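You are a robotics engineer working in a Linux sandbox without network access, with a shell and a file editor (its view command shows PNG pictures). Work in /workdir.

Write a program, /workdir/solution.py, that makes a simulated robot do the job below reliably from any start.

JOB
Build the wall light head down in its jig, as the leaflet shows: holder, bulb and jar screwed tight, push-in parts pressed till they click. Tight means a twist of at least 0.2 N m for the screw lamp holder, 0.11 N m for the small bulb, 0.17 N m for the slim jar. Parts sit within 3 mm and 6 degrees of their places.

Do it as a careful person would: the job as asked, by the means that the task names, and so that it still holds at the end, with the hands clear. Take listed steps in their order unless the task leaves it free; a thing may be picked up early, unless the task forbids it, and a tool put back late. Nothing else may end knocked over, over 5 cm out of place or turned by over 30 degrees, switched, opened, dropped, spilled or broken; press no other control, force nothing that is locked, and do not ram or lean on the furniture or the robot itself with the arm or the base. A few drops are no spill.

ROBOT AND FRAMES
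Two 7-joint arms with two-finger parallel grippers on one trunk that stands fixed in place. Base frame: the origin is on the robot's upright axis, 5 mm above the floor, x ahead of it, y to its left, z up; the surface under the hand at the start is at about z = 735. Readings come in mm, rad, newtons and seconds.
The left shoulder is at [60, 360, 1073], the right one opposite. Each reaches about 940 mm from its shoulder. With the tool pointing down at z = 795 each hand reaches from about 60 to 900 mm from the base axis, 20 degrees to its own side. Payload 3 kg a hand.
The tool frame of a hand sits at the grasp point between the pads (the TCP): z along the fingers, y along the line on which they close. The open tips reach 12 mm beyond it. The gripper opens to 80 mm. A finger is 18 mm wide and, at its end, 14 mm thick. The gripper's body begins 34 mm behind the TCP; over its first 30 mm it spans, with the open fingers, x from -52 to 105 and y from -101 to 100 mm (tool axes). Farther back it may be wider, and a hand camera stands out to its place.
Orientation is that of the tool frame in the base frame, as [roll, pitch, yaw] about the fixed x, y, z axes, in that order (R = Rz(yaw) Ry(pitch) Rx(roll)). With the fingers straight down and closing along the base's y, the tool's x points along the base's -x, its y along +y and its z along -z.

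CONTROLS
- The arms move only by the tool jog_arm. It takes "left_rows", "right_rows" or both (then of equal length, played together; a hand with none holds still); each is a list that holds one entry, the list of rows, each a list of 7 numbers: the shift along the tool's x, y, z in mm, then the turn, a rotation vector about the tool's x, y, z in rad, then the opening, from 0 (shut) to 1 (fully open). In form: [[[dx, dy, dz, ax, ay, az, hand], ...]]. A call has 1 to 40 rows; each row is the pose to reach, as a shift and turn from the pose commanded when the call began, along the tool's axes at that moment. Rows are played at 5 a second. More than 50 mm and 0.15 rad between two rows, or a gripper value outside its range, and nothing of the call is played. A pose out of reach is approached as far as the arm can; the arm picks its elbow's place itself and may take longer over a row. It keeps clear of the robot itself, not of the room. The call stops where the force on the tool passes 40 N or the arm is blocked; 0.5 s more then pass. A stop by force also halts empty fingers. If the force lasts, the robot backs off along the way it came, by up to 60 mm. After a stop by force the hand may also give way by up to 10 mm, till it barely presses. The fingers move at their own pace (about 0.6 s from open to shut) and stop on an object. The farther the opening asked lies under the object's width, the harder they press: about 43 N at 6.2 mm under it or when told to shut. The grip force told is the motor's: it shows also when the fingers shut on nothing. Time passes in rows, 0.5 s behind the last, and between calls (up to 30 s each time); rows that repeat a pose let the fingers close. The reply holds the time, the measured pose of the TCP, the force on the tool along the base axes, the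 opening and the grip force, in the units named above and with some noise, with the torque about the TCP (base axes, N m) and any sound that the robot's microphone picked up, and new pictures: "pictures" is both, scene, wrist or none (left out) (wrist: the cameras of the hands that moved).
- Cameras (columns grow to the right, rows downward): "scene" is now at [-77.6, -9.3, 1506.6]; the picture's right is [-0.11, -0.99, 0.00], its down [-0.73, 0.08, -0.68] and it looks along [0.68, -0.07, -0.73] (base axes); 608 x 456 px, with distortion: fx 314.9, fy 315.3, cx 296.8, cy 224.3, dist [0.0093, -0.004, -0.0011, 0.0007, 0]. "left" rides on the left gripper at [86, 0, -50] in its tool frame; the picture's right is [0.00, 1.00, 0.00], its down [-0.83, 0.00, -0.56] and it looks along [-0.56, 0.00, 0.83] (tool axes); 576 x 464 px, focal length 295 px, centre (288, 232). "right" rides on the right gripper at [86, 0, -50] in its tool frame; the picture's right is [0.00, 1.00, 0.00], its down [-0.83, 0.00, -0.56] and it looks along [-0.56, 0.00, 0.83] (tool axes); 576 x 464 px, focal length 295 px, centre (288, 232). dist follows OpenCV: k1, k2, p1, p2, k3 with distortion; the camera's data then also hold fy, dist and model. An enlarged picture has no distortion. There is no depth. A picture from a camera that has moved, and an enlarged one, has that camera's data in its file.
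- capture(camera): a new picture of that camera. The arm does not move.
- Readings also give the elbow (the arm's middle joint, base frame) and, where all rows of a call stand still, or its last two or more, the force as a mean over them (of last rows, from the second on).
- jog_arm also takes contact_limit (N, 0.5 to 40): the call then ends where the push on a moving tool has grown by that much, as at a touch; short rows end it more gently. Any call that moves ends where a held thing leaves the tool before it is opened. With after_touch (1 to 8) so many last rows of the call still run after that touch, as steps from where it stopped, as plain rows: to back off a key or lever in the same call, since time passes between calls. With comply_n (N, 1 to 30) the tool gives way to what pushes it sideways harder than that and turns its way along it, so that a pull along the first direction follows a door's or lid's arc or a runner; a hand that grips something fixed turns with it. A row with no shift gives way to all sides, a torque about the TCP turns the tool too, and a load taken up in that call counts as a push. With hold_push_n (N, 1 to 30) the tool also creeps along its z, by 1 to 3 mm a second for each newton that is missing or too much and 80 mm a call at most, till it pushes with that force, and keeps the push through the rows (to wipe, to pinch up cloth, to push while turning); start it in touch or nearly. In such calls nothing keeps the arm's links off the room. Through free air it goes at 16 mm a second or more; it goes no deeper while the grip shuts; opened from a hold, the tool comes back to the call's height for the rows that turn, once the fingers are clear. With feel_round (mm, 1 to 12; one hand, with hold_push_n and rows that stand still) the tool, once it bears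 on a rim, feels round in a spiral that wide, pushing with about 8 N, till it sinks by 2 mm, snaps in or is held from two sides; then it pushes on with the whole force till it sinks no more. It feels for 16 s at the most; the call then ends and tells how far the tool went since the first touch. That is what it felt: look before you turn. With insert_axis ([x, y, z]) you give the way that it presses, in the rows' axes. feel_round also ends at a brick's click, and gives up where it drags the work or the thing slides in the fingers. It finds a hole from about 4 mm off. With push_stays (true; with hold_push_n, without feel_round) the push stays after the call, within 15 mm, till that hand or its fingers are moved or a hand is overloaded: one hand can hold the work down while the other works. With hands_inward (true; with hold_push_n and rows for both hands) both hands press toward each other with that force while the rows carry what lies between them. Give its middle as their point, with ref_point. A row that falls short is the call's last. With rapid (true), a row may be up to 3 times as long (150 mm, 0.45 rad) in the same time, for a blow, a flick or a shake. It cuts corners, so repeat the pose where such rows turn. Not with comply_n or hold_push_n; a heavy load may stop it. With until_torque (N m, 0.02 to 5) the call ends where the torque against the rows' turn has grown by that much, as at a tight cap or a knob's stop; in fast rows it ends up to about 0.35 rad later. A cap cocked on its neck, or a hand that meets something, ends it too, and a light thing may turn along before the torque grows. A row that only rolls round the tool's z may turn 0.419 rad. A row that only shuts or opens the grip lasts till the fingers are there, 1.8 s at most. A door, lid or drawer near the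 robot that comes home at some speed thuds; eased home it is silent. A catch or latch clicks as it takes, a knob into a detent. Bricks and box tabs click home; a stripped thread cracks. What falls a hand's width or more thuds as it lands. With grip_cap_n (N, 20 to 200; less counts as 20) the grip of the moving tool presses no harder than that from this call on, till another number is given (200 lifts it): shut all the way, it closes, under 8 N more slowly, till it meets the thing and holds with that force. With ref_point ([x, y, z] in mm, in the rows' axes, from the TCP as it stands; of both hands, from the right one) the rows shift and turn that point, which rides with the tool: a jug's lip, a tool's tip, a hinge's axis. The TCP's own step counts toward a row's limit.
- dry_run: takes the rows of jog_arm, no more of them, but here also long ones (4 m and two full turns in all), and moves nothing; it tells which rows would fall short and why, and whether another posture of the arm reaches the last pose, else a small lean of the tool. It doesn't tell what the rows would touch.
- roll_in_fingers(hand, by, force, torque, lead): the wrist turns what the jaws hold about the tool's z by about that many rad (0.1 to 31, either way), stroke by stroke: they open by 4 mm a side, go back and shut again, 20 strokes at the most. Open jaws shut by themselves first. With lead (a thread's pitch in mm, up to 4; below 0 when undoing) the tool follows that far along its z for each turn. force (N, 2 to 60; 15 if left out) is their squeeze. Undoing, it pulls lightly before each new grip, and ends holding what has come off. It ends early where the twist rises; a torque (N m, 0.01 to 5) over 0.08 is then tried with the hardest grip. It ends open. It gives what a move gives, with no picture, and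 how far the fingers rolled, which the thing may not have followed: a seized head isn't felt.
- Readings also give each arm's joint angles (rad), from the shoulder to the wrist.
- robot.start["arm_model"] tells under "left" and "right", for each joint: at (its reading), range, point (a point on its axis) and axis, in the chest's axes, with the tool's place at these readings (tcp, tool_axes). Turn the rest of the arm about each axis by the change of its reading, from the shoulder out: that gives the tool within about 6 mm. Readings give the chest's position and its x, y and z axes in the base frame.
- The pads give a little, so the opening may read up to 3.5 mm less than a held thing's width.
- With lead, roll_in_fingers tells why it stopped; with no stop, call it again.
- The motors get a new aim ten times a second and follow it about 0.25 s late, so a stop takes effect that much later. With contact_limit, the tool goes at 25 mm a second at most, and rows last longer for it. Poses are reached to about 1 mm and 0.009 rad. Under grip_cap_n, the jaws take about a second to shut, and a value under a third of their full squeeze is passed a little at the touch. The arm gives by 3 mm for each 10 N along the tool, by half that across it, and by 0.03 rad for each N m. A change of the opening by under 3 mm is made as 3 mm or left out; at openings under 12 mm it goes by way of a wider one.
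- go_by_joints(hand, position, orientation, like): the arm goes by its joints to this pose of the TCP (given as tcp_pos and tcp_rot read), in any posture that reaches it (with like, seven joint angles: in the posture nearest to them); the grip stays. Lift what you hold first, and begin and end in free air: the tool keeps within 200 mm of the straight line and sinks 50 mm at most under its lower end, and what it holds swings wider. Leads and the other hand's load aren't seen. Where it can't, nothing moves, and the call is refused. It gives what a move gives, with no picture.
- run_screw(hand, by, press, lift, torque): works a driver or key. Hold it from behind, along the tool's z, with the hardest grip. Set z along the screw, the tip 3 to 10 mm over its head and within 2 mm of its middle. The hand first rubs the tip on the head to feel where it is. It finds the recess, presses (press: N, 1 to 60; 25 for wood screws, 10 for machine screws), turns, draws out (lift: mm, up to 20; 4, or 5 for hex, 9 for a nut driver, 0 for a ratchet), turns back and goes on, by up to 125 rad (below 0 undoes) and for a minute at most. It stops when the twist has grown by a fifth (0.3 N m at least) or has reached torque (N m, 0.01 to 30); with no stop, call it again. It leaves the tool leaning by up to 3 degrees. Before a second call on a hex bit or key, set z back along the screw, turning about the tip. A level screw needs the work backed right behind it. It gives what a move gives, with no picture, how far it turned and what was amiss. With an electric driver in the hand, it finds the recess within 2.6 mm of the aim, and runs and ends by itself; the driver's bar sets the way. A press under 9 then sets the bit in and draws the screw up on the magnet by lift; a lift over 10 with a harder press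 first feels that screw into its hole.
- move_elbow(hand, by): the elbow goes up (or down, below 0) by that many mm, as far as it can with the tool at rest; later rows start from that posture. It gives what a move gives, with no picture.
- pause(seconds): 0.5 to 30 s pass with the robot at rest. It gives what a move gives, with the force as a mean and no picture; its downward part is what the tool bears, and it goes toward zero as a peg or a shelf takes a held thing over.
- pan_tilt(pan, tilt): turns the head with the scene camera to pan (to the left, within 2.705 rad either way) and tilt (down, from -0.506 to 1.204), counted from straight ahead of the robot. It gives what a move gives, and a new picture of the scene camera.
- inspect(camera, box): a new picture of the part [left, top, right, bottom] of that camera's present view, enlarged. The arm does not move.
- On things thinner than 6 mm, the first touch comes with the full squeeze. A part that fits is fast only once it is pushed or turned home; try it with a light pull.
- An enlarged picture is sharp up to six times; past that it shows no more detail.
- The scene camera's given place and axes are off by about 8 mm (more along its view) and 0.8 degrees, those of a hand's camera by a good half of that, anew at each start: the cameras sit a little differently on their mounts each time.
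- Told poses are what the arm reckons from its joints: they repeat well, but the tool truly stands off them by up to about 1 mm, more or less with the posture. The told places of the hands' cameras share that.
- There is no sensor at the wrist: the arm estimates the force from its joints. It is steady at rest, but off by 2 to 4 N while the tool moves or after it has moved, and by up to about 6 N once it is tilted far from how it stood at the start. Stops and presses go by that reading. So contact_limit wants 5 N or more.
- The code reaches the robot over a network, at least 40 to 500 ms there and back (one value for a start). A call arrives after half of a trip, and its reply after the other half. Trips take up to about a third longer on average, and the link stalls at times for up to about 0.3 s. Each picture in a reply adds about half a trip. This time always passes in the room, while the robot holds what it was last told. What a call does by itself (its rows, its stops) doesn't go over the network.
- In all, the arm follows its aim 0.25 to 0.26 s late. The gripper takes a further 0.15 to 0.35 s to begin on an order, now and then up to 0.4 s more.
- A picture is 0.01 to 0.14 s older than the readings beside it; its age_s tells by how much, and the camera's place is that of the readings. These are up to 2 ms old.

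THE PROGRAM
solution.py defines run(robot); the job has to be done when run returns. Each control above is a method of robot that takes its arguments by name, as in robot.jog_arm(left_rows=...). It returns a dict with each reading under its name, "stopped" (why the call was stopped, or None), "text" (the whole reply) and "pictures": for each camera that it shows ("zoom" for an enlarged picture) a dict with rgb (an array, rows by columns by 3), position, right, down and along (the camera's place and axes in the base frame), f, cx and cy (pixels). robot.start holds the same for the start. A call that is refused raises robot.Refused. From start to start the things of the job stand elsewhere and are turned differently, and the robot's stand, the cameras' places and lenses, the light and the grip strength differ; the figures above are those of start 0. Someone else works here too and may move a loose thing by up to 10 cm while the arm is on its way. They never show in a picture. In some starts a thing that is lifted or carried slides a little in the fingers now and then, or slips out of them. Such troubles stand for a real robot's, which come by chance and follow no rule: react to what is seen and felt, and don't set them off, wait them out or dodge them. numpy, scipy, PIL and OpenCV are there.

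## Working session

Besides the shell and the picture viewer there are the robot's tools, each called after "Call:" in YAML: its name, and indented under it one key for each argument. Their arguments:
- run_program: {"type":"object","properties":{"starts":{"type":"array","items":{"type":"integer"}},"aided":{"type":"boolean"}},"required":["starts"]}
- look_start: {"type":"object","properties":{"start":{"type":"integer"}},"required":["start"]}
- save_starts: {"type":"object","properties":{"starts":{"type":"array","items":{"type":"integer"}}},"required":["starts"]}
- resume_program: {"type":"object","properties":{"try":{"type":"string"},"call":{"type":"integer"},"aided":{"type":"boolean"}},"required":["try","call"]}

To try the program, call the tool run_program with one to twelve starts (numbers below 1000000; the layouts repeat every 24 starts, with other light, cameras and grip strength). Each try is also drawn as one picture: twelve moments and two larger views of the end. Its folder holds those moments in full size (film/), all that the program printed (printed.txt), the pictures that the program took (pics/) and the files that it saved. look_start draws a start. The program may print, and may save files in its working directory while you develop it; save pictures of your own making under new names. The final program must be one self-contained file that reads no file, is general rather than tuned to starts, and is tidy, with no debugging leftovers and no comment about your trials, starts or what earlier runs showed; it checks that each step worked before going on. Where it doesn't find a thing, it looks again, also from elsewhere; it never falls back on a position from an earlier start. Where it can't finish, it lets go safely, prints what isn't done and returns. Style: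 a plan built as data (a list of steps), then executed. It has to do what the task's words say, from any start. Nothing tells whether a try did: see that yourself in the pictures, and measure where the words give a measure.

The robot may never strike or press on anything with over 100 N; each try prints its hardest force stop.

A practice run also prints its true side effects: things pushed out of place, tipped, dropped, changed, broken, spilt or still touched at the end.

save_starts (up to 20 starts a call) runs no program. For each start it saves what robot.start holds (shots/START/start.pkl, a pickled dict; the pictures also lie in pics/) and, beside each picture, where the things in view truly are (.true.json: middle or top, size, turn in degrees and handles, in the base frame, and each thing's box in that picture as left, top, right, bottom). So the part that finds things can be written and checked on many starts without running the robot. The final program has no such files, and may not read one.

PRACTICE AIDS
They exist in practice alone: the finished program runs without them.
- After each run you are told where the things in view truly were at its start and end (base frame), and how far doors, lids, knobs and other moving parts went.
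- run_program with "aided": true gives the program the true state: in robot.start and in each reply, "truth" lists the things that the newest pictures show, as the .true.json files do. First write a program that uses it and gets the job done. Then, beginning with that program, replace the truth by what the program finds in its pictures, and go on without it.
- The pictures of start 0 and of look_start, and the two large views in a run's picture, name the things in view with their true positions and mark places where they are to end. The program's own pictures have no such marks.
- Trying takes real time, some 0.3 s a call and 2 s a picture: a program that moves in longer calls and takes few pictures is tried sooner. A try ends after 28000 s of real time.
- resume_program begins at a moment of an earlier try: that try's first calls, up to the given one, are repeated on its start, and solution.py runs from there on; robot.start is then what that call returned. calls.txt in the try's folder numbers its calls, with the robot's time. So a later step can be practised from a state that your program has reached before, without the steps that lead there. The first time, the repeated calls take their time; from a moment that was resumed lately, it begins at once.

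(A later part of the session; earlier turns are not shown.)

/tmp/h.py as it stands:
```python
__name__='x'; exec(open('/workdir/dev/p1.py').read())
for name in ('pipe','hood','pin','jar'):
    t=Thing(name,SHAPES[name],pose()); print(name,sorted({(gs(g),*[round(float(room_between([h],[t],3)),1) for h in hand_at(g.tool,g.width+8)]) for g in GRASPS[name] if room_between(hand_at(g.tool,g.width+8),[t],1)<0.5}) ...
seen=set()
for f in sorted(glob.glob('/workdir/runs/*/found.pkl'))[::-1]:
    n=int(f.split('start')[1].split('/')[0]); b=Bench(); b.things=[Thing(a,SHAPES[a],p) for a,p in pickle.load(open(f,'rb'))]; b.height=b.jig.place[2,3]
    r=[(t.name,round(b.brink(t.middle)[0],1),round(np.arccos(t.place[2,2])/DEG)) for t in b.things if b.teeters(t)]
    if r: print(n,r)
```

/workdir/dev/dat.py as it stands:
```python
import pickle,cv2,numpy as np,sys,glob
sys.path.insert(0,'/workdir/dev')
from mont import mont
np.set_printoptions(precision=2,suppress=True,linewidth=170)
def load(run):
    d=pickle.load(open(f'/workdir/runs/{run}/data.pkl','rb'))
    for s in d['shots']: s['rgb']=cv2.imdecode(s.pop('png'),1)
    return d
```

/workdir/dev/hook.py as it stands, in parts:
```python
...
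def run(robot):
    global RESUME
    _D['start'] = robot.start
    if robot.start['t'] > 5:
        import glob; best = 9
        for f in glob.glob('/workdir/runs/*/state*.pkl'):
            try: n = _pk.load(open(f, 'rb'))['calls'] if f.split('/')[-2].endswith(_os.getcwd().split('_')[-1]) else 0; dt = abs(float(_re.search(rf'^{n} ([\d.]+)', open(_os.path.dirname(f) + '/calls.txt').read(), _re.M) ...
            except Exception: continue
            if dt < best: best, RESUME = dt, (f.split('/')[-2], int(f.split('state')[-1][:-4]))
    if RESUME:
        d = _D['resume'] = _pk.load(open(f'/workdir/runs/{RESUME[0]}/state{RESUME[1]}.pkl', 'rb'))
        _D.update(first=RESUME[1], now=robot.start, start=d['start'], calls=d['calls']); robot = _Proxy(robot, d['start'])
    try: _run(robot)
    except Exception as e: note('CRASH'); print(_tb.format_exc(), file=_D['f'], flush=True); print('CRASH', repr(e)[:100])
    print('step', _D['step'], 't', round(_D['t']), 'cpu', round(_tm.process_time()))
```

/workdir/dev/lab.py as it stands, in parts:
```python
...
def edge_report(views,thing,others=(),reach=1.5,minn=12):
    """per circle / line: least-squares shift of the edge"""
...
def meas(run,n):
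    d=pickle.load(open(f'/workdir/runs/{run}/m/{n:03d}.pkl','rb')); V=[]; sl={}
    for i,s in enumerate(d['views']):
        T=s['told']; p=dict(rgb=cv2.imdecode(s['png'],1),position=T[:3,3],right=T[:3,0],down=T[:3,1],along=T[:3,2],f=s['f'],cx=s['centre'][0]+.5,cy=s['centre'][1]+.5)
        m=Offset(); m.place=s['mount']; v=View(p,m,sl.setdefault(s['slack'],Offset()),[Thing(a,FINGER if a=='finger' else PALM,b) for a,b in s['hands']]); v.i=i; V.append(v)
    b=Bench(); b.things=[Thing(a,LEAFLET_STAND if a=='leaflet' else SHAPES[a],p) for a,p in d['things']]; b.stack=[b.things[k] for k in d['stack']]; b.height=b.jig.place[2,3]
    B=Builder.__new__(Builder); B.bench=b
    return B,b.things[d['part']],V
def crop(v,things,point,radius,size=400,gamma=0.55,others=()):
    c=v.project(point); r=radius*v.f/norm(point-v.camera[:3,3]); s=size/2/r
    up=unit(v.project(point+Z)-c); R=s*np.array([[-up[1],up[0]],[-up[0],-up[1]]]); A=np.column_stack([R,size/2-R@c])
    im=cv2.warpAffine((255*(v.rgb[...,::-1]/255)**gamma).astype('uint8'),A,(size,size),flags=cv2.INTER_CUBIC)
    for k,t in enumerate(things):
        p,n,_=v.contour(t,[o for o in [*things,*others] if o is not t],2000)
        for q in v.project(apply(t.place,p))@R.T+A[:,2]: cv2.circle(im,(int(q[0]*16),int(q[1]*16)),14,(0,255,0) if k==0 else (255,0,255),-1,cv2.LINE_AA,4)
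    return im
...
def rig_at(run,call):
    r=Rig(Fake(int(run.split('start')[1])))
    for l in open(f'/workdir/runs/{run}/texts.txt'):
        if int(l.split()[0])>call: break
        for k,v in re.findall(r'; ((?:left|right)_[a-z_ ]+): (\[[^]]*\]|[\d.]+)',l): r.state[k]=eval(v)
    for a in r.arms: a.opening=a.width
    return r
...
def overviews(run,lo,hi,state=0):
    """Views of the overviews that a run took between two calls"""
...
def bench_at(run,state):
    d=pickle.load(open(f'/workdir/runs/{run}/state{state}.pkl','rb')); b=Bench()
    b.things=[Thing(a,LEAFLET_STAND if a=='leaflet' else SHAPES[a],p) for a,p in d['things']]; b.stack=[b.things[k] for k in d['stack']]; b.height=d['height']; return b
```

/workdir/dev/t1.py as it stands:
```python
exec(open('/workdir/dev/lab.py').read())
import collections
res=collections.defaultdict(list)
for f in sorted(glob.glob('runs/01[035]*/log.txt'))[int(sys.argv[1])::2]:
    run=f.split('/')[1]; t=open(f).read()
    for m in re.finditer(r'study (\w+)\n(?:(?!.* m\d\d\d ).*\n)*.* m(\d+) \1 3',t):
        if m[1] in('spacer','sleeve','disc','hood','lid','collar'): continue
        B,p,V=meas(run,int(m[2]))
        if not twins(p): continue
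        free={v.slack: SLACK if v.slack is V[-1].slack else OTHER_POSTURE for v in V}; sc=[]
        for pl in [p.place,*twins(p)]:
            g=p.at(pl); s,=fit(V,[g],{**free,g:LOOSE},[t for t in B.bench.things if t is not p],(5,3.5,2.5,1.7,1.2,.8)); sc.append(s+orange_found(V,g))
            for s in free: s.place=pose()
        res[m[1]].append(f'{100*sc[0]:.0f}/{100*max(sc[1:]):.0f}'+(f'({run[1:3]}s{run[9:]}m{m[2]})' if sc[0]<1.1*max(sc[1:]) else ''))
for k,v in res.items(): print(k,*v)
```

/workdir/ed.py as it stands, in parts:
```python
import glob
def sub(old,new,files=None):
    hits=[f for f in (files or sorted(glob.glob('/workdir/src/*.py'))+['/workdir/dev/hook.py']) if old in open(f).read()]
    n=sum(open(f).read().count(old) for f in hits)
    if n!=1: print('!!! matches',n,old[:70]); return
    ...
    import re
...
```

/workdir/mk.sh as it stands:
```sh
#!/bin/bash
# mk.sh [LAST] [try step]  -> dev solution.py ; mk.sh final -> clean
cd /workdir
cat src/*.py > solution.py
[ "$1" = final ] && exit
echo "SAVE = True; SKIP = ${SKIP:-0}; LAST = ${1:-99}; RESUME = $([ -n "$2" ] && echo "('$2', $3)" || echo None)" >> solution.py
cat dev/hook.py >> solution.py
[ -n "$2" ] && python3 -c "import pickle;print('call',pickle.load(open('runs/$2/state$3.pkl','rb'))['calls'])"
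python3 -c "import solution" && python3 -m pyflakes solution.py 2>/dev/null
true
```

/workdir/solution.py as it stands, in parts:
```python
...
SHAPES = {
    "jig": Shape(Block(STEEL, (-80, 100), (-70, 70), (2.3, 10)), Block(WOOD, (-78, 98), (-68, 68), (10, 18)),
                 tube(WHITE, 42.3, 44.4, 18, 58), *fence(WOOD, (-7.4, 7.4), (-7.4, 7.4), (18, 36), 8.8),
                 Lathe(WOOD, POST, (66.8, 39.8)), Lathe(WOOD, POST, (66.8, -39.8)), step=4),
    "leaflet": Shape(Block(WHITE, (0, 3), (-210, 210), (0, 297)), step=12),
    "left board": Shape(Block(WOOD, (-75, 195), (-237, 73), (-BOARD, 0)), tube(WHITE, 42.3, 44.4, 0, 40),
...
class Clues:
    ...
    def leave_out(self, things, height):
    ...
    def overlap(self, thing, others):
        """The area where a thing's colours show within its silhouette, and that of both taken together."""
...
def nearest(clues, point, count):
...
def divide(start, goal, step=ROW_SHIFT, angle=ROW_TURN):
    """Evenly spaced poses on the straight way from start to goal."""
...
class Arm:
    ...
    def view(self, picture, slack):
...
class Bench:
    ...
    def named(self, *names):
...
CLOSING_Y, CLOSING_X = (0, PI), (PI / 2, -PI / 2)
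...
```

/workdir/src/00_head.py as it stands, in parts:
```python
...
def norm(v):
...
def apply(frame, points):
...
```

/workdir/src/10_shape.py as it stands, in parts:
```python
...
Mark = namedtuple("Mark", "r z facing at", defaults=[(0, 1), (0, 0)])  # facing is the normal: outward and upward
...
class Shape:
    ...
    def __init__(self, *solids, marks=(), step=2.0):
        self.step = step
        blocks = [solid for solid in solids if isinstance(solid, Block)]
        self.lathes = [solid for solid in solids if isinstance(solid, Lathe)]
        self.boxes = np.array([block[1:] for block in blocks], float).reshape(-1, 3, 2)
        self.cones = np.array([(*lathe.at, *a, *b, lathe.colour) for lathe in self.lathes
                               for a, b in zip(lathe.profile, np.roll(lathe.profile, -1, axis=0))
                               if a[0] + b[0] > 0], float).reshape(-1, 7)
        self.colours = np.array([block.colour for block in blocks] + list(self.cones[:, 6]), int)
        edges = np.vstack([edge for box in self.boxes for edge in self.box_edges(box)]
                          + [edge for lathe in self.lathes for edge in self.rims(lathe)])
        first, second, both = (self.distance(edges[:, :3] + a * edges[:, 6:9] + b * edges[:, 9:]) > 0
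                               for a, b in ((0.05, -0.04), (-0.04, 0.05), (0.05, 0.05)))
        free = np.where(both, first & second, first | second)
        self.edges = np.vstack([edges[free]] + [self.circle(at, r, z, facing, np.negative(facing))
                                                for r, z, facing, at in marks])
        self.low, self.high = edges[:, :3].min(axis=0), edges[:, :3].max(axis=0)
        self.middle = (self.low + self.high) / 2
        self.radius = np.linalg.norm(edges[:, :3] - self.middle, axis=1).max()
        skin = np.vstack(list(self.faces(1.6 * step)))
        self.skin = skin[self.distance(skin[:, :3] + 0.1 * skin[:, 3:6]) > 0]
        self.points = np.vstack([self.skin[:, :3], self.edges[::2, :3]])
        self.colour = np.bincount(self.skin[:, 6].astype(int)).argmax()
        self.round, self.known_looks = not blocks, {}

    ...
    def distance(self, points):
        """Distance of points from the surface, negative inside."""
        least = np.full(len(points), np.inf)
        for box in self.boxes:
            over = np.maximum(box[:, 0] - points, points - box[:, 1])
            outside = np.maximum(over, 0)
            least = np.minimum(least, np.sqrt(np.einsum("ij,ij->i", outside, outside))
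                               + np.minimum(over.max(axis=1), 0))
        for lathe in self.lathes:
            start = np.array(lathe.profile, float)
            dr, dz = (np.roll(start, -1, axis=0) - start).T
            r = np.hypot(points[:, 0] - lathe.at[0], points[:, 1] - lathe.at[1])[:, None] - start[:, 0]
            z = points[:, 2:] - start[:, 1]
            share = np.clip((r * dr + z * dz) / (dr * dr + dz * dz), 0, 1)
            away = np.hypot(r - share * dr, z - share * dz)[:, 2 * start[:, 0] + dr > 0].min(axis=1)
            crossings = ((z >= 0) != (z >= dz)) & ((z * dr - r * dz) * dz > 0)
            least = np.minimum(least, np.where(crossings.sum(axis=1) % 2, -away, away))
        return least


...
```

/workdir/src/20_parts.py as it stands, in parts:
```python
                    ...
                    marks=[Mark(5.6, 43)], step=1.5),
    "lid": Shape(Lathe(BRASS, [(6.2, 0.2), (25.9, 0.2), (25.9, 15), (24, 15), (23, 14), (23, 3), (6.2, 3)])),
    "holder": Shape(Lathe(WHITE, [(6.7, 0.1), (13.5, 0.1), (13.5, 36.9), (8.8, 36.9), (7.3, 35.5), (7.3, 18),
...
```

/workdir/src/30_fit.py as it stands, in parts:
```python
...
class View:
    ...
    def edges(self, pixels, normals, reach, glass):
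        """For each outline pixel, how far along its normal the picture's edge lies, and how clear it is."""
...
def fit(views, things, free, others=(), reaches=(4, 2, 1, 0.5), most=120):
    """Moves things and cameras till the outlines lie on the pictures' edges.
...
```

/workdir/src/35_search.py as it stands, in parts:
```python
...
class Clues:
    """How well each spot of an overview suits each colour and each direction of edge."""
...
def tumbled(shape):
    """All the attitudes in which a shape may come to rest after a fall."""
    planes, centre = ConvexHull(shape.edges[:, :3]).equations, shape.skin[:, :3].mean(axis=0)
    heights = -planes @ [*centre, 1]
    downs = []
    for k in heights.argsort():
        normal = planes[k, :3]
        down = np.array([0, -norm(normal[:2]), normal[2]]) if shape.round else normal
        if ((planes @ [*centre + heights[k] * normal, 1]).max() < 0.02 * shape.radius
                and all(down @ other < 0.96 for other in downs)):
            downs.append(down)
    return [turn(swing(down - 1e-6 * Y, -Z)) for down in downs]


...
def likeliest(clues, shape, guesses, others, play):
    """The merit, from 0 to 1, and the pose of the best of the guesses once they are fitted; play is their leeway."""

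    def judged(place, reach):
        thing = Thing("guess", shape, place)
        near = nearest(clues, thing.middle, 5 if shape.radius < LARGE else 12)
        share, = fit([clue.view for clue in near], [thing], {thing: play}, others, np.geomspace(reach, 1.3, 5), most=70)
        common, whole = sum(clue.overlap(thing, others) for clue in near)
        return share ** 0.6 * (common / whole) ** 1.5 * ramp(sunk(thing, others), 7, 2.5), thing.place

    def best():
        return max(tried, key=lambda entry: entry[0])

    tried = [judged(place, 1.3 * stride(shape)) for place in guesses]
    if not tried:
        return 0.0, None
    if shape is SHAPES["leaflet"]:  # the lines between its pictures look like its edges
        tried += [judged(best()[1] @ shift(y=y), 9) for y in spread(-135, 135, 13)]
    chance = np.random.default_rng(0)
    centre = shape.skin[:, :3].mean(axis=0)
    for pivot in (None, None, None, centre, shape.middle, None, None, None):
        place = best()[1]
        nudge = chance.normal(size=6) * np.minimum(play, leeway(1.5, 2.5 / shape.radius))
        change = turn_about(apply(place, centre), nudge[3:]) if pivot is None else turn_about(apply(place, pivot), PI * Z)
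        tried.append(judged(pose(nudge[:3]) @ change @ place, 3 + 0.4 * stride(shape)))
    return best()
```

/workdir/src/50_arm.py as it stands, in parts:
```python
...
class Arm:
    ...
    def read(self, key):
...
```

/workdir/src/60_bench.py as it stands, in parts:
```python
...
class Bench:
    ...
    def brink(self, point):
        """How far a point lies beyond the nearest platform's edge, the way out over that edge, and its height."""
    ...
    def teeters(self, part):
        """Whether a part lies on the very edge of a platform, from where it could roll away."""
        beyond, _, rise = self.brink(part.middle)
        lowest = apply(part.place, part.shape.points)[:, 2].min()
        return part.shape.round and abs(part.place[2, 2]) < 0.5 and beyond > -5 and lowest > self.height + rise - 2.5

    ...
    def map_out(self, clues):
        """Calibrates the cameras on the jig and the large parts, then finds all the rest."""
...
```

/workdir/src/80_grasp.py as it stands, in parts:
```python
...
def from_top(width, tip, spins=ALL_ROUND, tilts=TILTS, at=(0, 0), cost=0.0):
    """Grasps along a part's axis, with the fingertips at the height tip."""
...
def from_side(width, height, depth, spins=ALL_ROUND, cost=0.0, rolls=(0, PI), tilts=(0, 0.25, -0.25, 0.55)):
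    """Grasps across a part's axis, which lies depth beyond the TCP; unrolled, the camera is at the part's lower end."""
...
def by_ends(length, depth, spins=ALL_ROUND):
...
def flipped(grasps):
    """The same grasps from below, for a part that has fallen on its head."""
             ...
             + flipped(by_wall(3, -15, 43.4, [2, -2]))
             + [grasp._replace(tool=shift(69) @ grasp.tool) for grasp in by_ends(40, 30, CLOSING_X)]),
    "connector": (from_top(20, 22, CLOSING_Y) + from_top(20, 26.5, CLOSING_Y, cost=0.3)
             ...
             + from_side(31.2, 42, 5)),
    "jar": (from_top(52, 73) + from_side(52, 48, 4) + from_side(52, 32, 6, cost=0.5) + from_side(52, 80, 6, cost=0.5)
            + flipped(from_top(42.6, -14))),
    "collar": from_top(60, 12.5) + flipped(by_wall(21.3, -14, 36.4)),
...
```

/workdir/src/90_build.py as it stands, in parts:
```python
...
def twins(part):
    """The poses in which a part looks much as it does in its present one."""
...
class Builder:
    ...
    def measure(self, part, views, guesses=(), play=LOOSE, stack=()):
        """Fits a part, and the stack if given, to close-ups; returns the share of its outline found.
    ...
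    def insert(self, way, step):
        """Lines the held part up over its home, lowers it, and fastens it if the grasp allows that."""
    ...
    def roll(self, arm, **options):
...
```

```bash
cd /workdir && cat > /tmp/e.py <<'E'
import sys,re; sys.path.insert(0,'/workdir')
from ed import *
sub("((z >= 0) != (z >= dz))","((z >= 0) != np.roll(z >= 0, -1, axis=1))")
sub('''    "jar": (from_top(52, 73) + from_side(52, 48, 4) + from_side(52, 32, 6, cost=0.5) + from_side(52, 80, 6, cost=0.5)
            + flipped(from_top(42.6, -14))),''','''    "jar": (from_top(52, 73) + flipped(from_top(42.6, -14))
            + [grasp for height, depth, cost in ((48, 4, 0), (32, 6, 0.5), (80, 6, 0.5))
               for grasp in from_side(52, height, depth, cost=cost, tilts=(0, 0.25, -0.25))]),''')
sub("for grasp in by_ends(40, 30, CLOSING_X)])","for grasp in from_side(40, 20, 30, CLOSING_X, 0, CLOSING_X, (0, 0.25, -0.25))])")
sub("        self.colour = np.bincount","        self.centre = self.skin[:, :3].mean(axis=0)\n        self.colour = np.bincount")
sub("ConvexHull(shape.edges[:, :3]).equations, shape.skin[:, :3].mean(axis=0)","ConvexHull(shape.edges[:, :3]).equations, shape.centre")
sub('''    chance = np.random.default_rng(0)
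    centre = shape.skin[:, :3].mean(axis=0)
''','''    chance, centre = np.random.default_rng(0), shape.centre
''')
sub("self.brink(part.middle)","self.brink(apply(part.place, part.shape.centre))")
sub("beyond > -5 and","beyond > -3 and")
E
python3 /tmp/e.py; python3 /tmp/h.py | sed 's/np.float64//g' | tr '\n' ' '; sed -i "s/if m\[1\] in('spacer','sleeve','disc','hood','lid','collar'): continue/if m[1] in('spacer','sleeve','hood','pipe','bulb') or len(res[m[1]])>14 or m[1]+run in res.get('seen',''): continue\n        res['seen']=res.get('seen','')+m[1]+run/; s/01\[035\]/01[359]/; s/^for k,v in res.items(): /del res['seen']\nfor k,v in res.items(): /" dev/t1.py; python3 dev/t1.py 0 > /tmp/a.txt & python3 dev/t1.py 1; wait; cat /tmp/a.txt
```

```text
pipe [] hood [] pin [('w6t-58z7', 0.3, 0.3, 3.0), ('w6t-58z8', 0.3, 0.3, 3.0), ('w6t-58z8', 0.4, 0.4, 3.0), ('w6t-58z8', 0.4, 0.5, 3.0), ('w6t-58z8', 0.5, 0.4, 3.0)] jar [] 38 [('grommet', (-1.1), 88)] 16 [('jar', (7.9), 88)] 14 [('grommet', (-1.0), 89)] 14 [('grommet', (-0.9), 89)] 14 [('grommet', (-1.0), 88)] 14 [('grommet', (-1.0), 88)] 5 [('bulb', (-4.7), 90)] 2 [('holder', (-1.9), 89)] 10 [('bulb', (4.1), 90), ('grommet', (-2.5), 90)] disc 89/19 88/46 90/21 91/15 91/12 91/7 88/21
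lid 84/79(13s13m029) 60/56(13s15m023) 69/58 66/56 64/63(15s20m021) 55/40 62/58(19s47m019)
holder 91/77 90/78 91/78 90/72 56/85(15s20m026) 91/79 87/66
connector 104/75 108/71 123/93 108/76 115/82
cover 82/65 75/58 75/57 80/64 62/48
grommet 67/48 69/48 66/46 71/50
plate 82/58 83/55 76/59 82/57 81/59
pin 82/26 84/23 79/36 85/28 81/27
jar 54/32 26/24(15s18m103) 63/39 60/38
collar 82/29 85/41 79/30 74/33
disc 89/16 83/10 89/18 90/6 84/25 89/22 90/6 86/11 92/8
lid 69/60 63/55 56/56(15s14m025) 71/63 69/59 84/69 66/62(19s32m021) 55/68(19s35m021) 61/58(19s41m021)
holder 90/78 90/75 90/77 87/70 90/75 82/76(19s28m028) 86/57 87/75 89/76
connector 95/71 102/68 95/72 115/64 110/70 115/77
cover 81/65 78/60 75/60 74/61 77/63 78/60
grommet 11/18(15s14m062) 66/49 68/53 60/45 62/44 63/46
plate 80/56 79/61 79/60 78/57 85/61 83/51
pin 85/31 61/13 82/23 79/24 81/29 89/26
jar 60/32 60/45 58/44 56/41 63/36 68/37
collar 81/33 84/22 79/15 75/48 83/45
```

```bash
cd /workdir && cat > /tmp/h.py <<'E'
exec(open('/workdir/dev/lab.py').read())
rows=[]
for rn,n in (('019_start35',21),('015_start14',25)):
    B,p,V=meas(rn,n); print(B.measure(p,V))
    rows.append(np.hstack([crop(v,[],p.middle,36,250,0.8) for v in V[:2]]+[crop(v,[p],p.middle,36,250,0.8) for v in V]))
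cv2.imwrite('/tmp/o.png',np.vstack(rows))
E
python3 /tmp/h.py
```

```text
0.6963539928023366
0.5652618146500793
```

View /tmp/o.png

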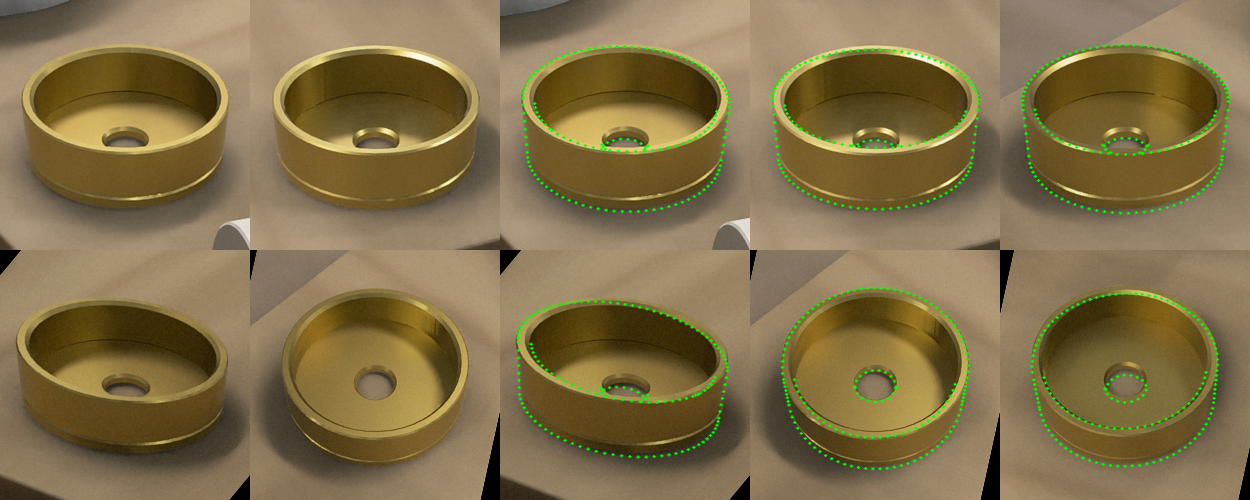

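```bash
cd /workdir && cat > /tmp/e.py <<'E'
import sys,re; sys.path.insert(0,'/workdir')
from ed import *
sub("(23, 14), (23, 3), (6.2, 3)])),","(23, 14), (23, 3), (6.2, 3)]),\n                 marks=[Mark(23, 14), Mark(22.8, 3), Mark(6.2, 3), Mark(6.2, 0.2, (0, -1)), Mark(25.9, 3, (1, 0))]),")
E
python3 /tmp/e.py; cat > /tmp/h.py <<'E'
exec(open('/workdir/dev/lab.py').read())
for rn,n in (('019_start35',21),('015_start14',25),('015_start20',21),('019_start41',21),('013_start15',23),('013_start13',29)):
    B,p,V=meas(rn,n); a=B.measure(p,V); pl=p.place
    if rn[-2:] in ('35','13'): edge_report(V,p,B.bench.things,1.2,25)
    p.place=twins(p)[0]; print(rn,round(a,2),round(B.measure(p,V),2),pl[2,3]-B.bench.height)
E
python3 /tmp/h.py
```

```text
lid mark n80: 0.93 0.00 0.05 0.01 e0.03 | rim@0,0 r23 z14 n203: 0.11 0.01 e0.06 | rim@0,0 r24 z15 n63: -0.03 -0.03 e0.02 | rim@0,0 r25.9 z0.2 n111: 0.03 -0.03 e0.03 | rim@0,0 r25.9 z15 n132: -0.24 0.01 e0.03 | rim@0,0 r6.2 z0.2 n38: -0.30 0.12 e0.03 | rim@0,0 r6.2 z3 n54: 0.01 0.04 e0.04 | side@0,0 r25.9 z0.2 n161: -0.04 0.00 e0.12
019_start35 0.86 0.53 9.807569565952463
015_start14 0.81 0.46 9.68366630589901
015_start20 0.87 0.52 9.376885327868422
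019_start41 0.87 0.51 9.364167847762474
013_start15 0.83 0.4 9.042502062447738
lid mark n70: 0.90 0.00 0.07 -0.01 e0.03 | rim@0,0 r23 z14 n244: 0.14 0.06 e0.06 | rim@0,0 r24 z15 n40: 0.00 0.00 e0.01 | rim@0,0 r25.9 z0.2 n111: -0.00 -0.07 e0.03 | rim@0,0 r25.9 z15 n132: 0.05 -0.18 e0.04 | rim@0,0 r6.2 z0.2 n35: -0.31 0.02 e0.05 | rim@0,0 r6.2 z3 n66: 0.04 0.03 e0.03 | side@0,0 r25.9 z0.2 n162: 0.03 0.00 e0.14
013_start13 0.86 0.55 7.104792534471812
```

```bash
cd /workdir && python3 - <<'E'
from ed import *
sub("Mark(22.8, 3)","Mark(22.9, 3.6)")
sub("'cpu', round(_tm.process_time()))","'cpu', round(_tm.process_time()), 'MB', __import__('resource').getrusage(0).ru_maxrss // 1000)")
E
cat > /tmp/h.py <<'E'
exec(open('/workdir/dev/lab.py').read())
import resource
_l=likeliest
def likeliest(c,s,g,*a):
    r=_l(c,s,g,*a); print([n for n in SHAPES if SHAPES[n] is s][0],round(r[0],2),None if r[1] is None else r[1][:3,3].round(),end=' | '); return r
rn=sys.argv[1]
V=overviews(rn,15,135); b=bench_at(rn,0); b.things=b.things[:1]; t=time.time(); b.map_out([Clues(v) for v in V]); print(len(V),time.time()-t,resource.getrusage(0).ru_maxrss//1000)
E
python3 /tmp/h.py 019_start47 > /tmp/a.txt & python3 /tmp/h.py 019_start32; wait; cat /tmp/a.txt; SKIP=1 ./mk.sh
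```

```text
leaflet 0.38 [956.  25. 743.] | hood 0.69 [764. 493. 746.] | left board 0.49 [763. 491. 746.] | pipe 0.64 [774. -91. 747.] | plate 0.33 [ 655. -263.  749.] | right board 0.55 [ 655. -264.  747.] | disc 0.8 [689. 304. 747.] | disc 0.77 [861. 310. 744.] | collar 0.71 [651. -87. 747.] | cover 0.65 [ 660. -193.  748.] | lid 0.73 [635. 514. 746.] | sleeve 0.43 [585. 414. 747.] | bulb 0.67 [557. 323. 762.] | holder 0.45 [535. 531. 760.] | spacer 0.55 [637. 418. 746.] | connector 0.63 [732.  -3. 747.] | connector 0.54 [524. -71. 753.] | grommet 0.38 [ 496. -368.  748.] | pin 0.27 [ 503. -200.  746.] | jar 0.43 [ 761. -255.  775.] | 17 142.87996077537537 433
leaflet 0.29 [ 720. -216.  744.] | hood 0.69 [613. 255. 748.] | left board 0.46 [612. 253. 747.] | pipe 0.6 [ 589. -357.  748.] | plate 0.09 [ 445. -335.  751.] | right board 0.0 None | disc 0.8 [699.  90. 744.] | disc 0.8 [562. 105. 748.] | right board 0.0 None | plate 0.1 [ 445. -335.  753.] | collar 0.71 [ 441. -315.  748.] | cover 0.38 [ 438. -405.  753.] | lid 0.51 [466. 303. 747.] | sleeve 0.15 [379. 226. 748.] | bulb 0.41 [432. 158. 763.] | holder 0.3 [396. 312. 761.] | spacer 0.44 [473. 187. 748.] | connector 0.45 [ 290. -264.  746.] | connector 0.45 [ 355. -431.  745.] | grommet 0.61 [ 360. -258.  758.] | pin 0.18 [ 493. -417.  743.] | jar 0.36 [ 487. -426.  769.] | 9 152.84863901138306 331
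```

```bash
cd /workdir && grep find runs/019_start32/log.txt | head -22 | sed -E 's/.*find //; s/ <.*//' | tr '\n' '|'; echo; cat > /tmp/h2.py <<'E'
exec(open('/workdir/dev/lab.py').read())
rn='019_start32'; V=overviews(rn,15,135); b=bench_at(rn,0)
print([(v.i,round(fit([v],[b.jig],{},b.things,(1.5,))[0],2)) for v in V])
E
python3 /tmp/h2.py | sed 's/np.float64//g'
```

```text
jig 0.66|leaflet 0.50|hood 0.76|left board 0.50|pipe 0.65|plate 0.51|right board 0.59|disc 0.79|disc 0.77|collar 0.71|cover 0.70|lid 0.75|sleeve 0.72|bulb 0.67|holder 0.65|spacer 0.63|connector 0.64|connector 0.56|grommet 0.57|pin 0.43|jar 0.48|sleeve 0.00 None|
[(20, (0.58)), (27, (0.65)), (34, (0.47)), (40, (0.58)), (48, (0.51)), (54, (0.58)), (61, (0.62)), (68, (0.43)), (74, (0.44)), (83, (0.52)), (90, (0.78)), (96, (0.38)), (104, (0.61)), (111, (0.58)), (117, (0.54)), (124, (0.45)), (130, (0.55))]
```

```bash
cd /workdir && cat > /tmp/h2.py <<'E'
exec(open('/workdir/dev/lab.py').read())
if sys.argv[1]=='old': exec(open('runs/019_start32/solution.py').read().split('SAVE = True')[0])
rn='019_start32'; V=overviews(rn,15,135); b=bench_at(rn,0); C=[Clues(v) for v in V]
for n in ('sleeve','plate','grommet','pin'):
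    t=b.named(n)[0]; o=[x for x in b.things if x is not t]; near=nearest(C,t.middle,5)
    for c in near: c.leave_out([x for x in o if x not in b.boards],b.height)
    print(sys.argv[1],n,[(c.view.i,round(fit([c.view],[t],{},o,(1.3,),70)[0],2),round(np.divide(*c.overlap(t,o)),2)) for c in near])
E
(python3 /tmp/h2.py old > /tmp/a.txt & python3 /tmp/h2.py new; wait; cat /tmp/a.txt) | sed 's/np.float64//g'
```

```text
new sleeve [(61, (0.38), (0.84)), (74, (0.33), (0.73)), (20, (0.65), (0.87)), (40, (0.82), (0.9)), (111, (0.02), (0.0))]
new plate [(117, (0.67), (0.41)), (124, (0.72), (0.61)), (130, (0.76), (0.48)), (83, (0.79), (0.9)), (48, (0.1), (0.27))]
new grommet [(130, (0.36), (0.83)), (96, (0.3), (0.56)), (83, (0.36), (0.92)), (54, (0.01), (0.0)), (48, (0.38), (0.75))]
new pin [(130, (0.77), (0.79)), (117, (0.26), (0.62)), (83, (0.63), (0.75)), (96, (0.01), (0.0)), (54, (0.31), (0.52))]
old sleeve [(61, (0.38), (0.84)), (74, (0.33), (0.73)), (20, (0.65), (0.87)), (40, (0.82), (0.9)), (111, (0.02), (0.0))]
old plate [(117, (0.67), (0.41)), (124, (0.72), (0.61)), (130, (0.76), (0.48)), (83, (0.79), (0.9)), (48, (0.1), (0.27))]
old grommet [(130, (0.36), (0.83)), (96, (0.3), (0.56)), (83, (0.36), (0.92)), (54, (0.01), (0.0)), (48, (0.38), (0.75))]
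old pin [(130, (0.77), (0.79)), (117, (0.26), (0.62)), (83, (0.63), (0.75)), (96, (0.01), (0.0)), (54, (0.31), (0.52))]
```

```bash
cd /workdir && cat > /tmp/h2.py <<'E'
exec(open('/workdir/dev/lab.py').read())
rn='019_start32'; V=overviews(rn,15,135); b=bench_at(rn,0)
print([(v.i,round(min(norm(a.eye-v.told[:3,3]) for a in rig_at(rn,v.i).arms))) for v in V])
D={v.i:v for v in V}
cv2.imwrite('/tmp/o.png',np.hstack([crop(D[i],b.named(n)+D[i].hands,b.named(n)[0].middle,110,300,0.8) for n,i in (('sleeve',111),('grommet',54),('pin',96),('plate',48))]))
E
python3 /tmp/h2.py; grep -m1 "^19 " runs/019_start32/texts.txt | cut -c1-300
```

```text
[(20, 0), (27, 0), (34, 0), (40, 1), (48, 143), (54, 251), (61, 111), (68, 183), (74, 219), (83, 193), (90, 196), (96, 184), (104, 100), (111, 188), (117, 199), (124, 319), (130, 220)]
```

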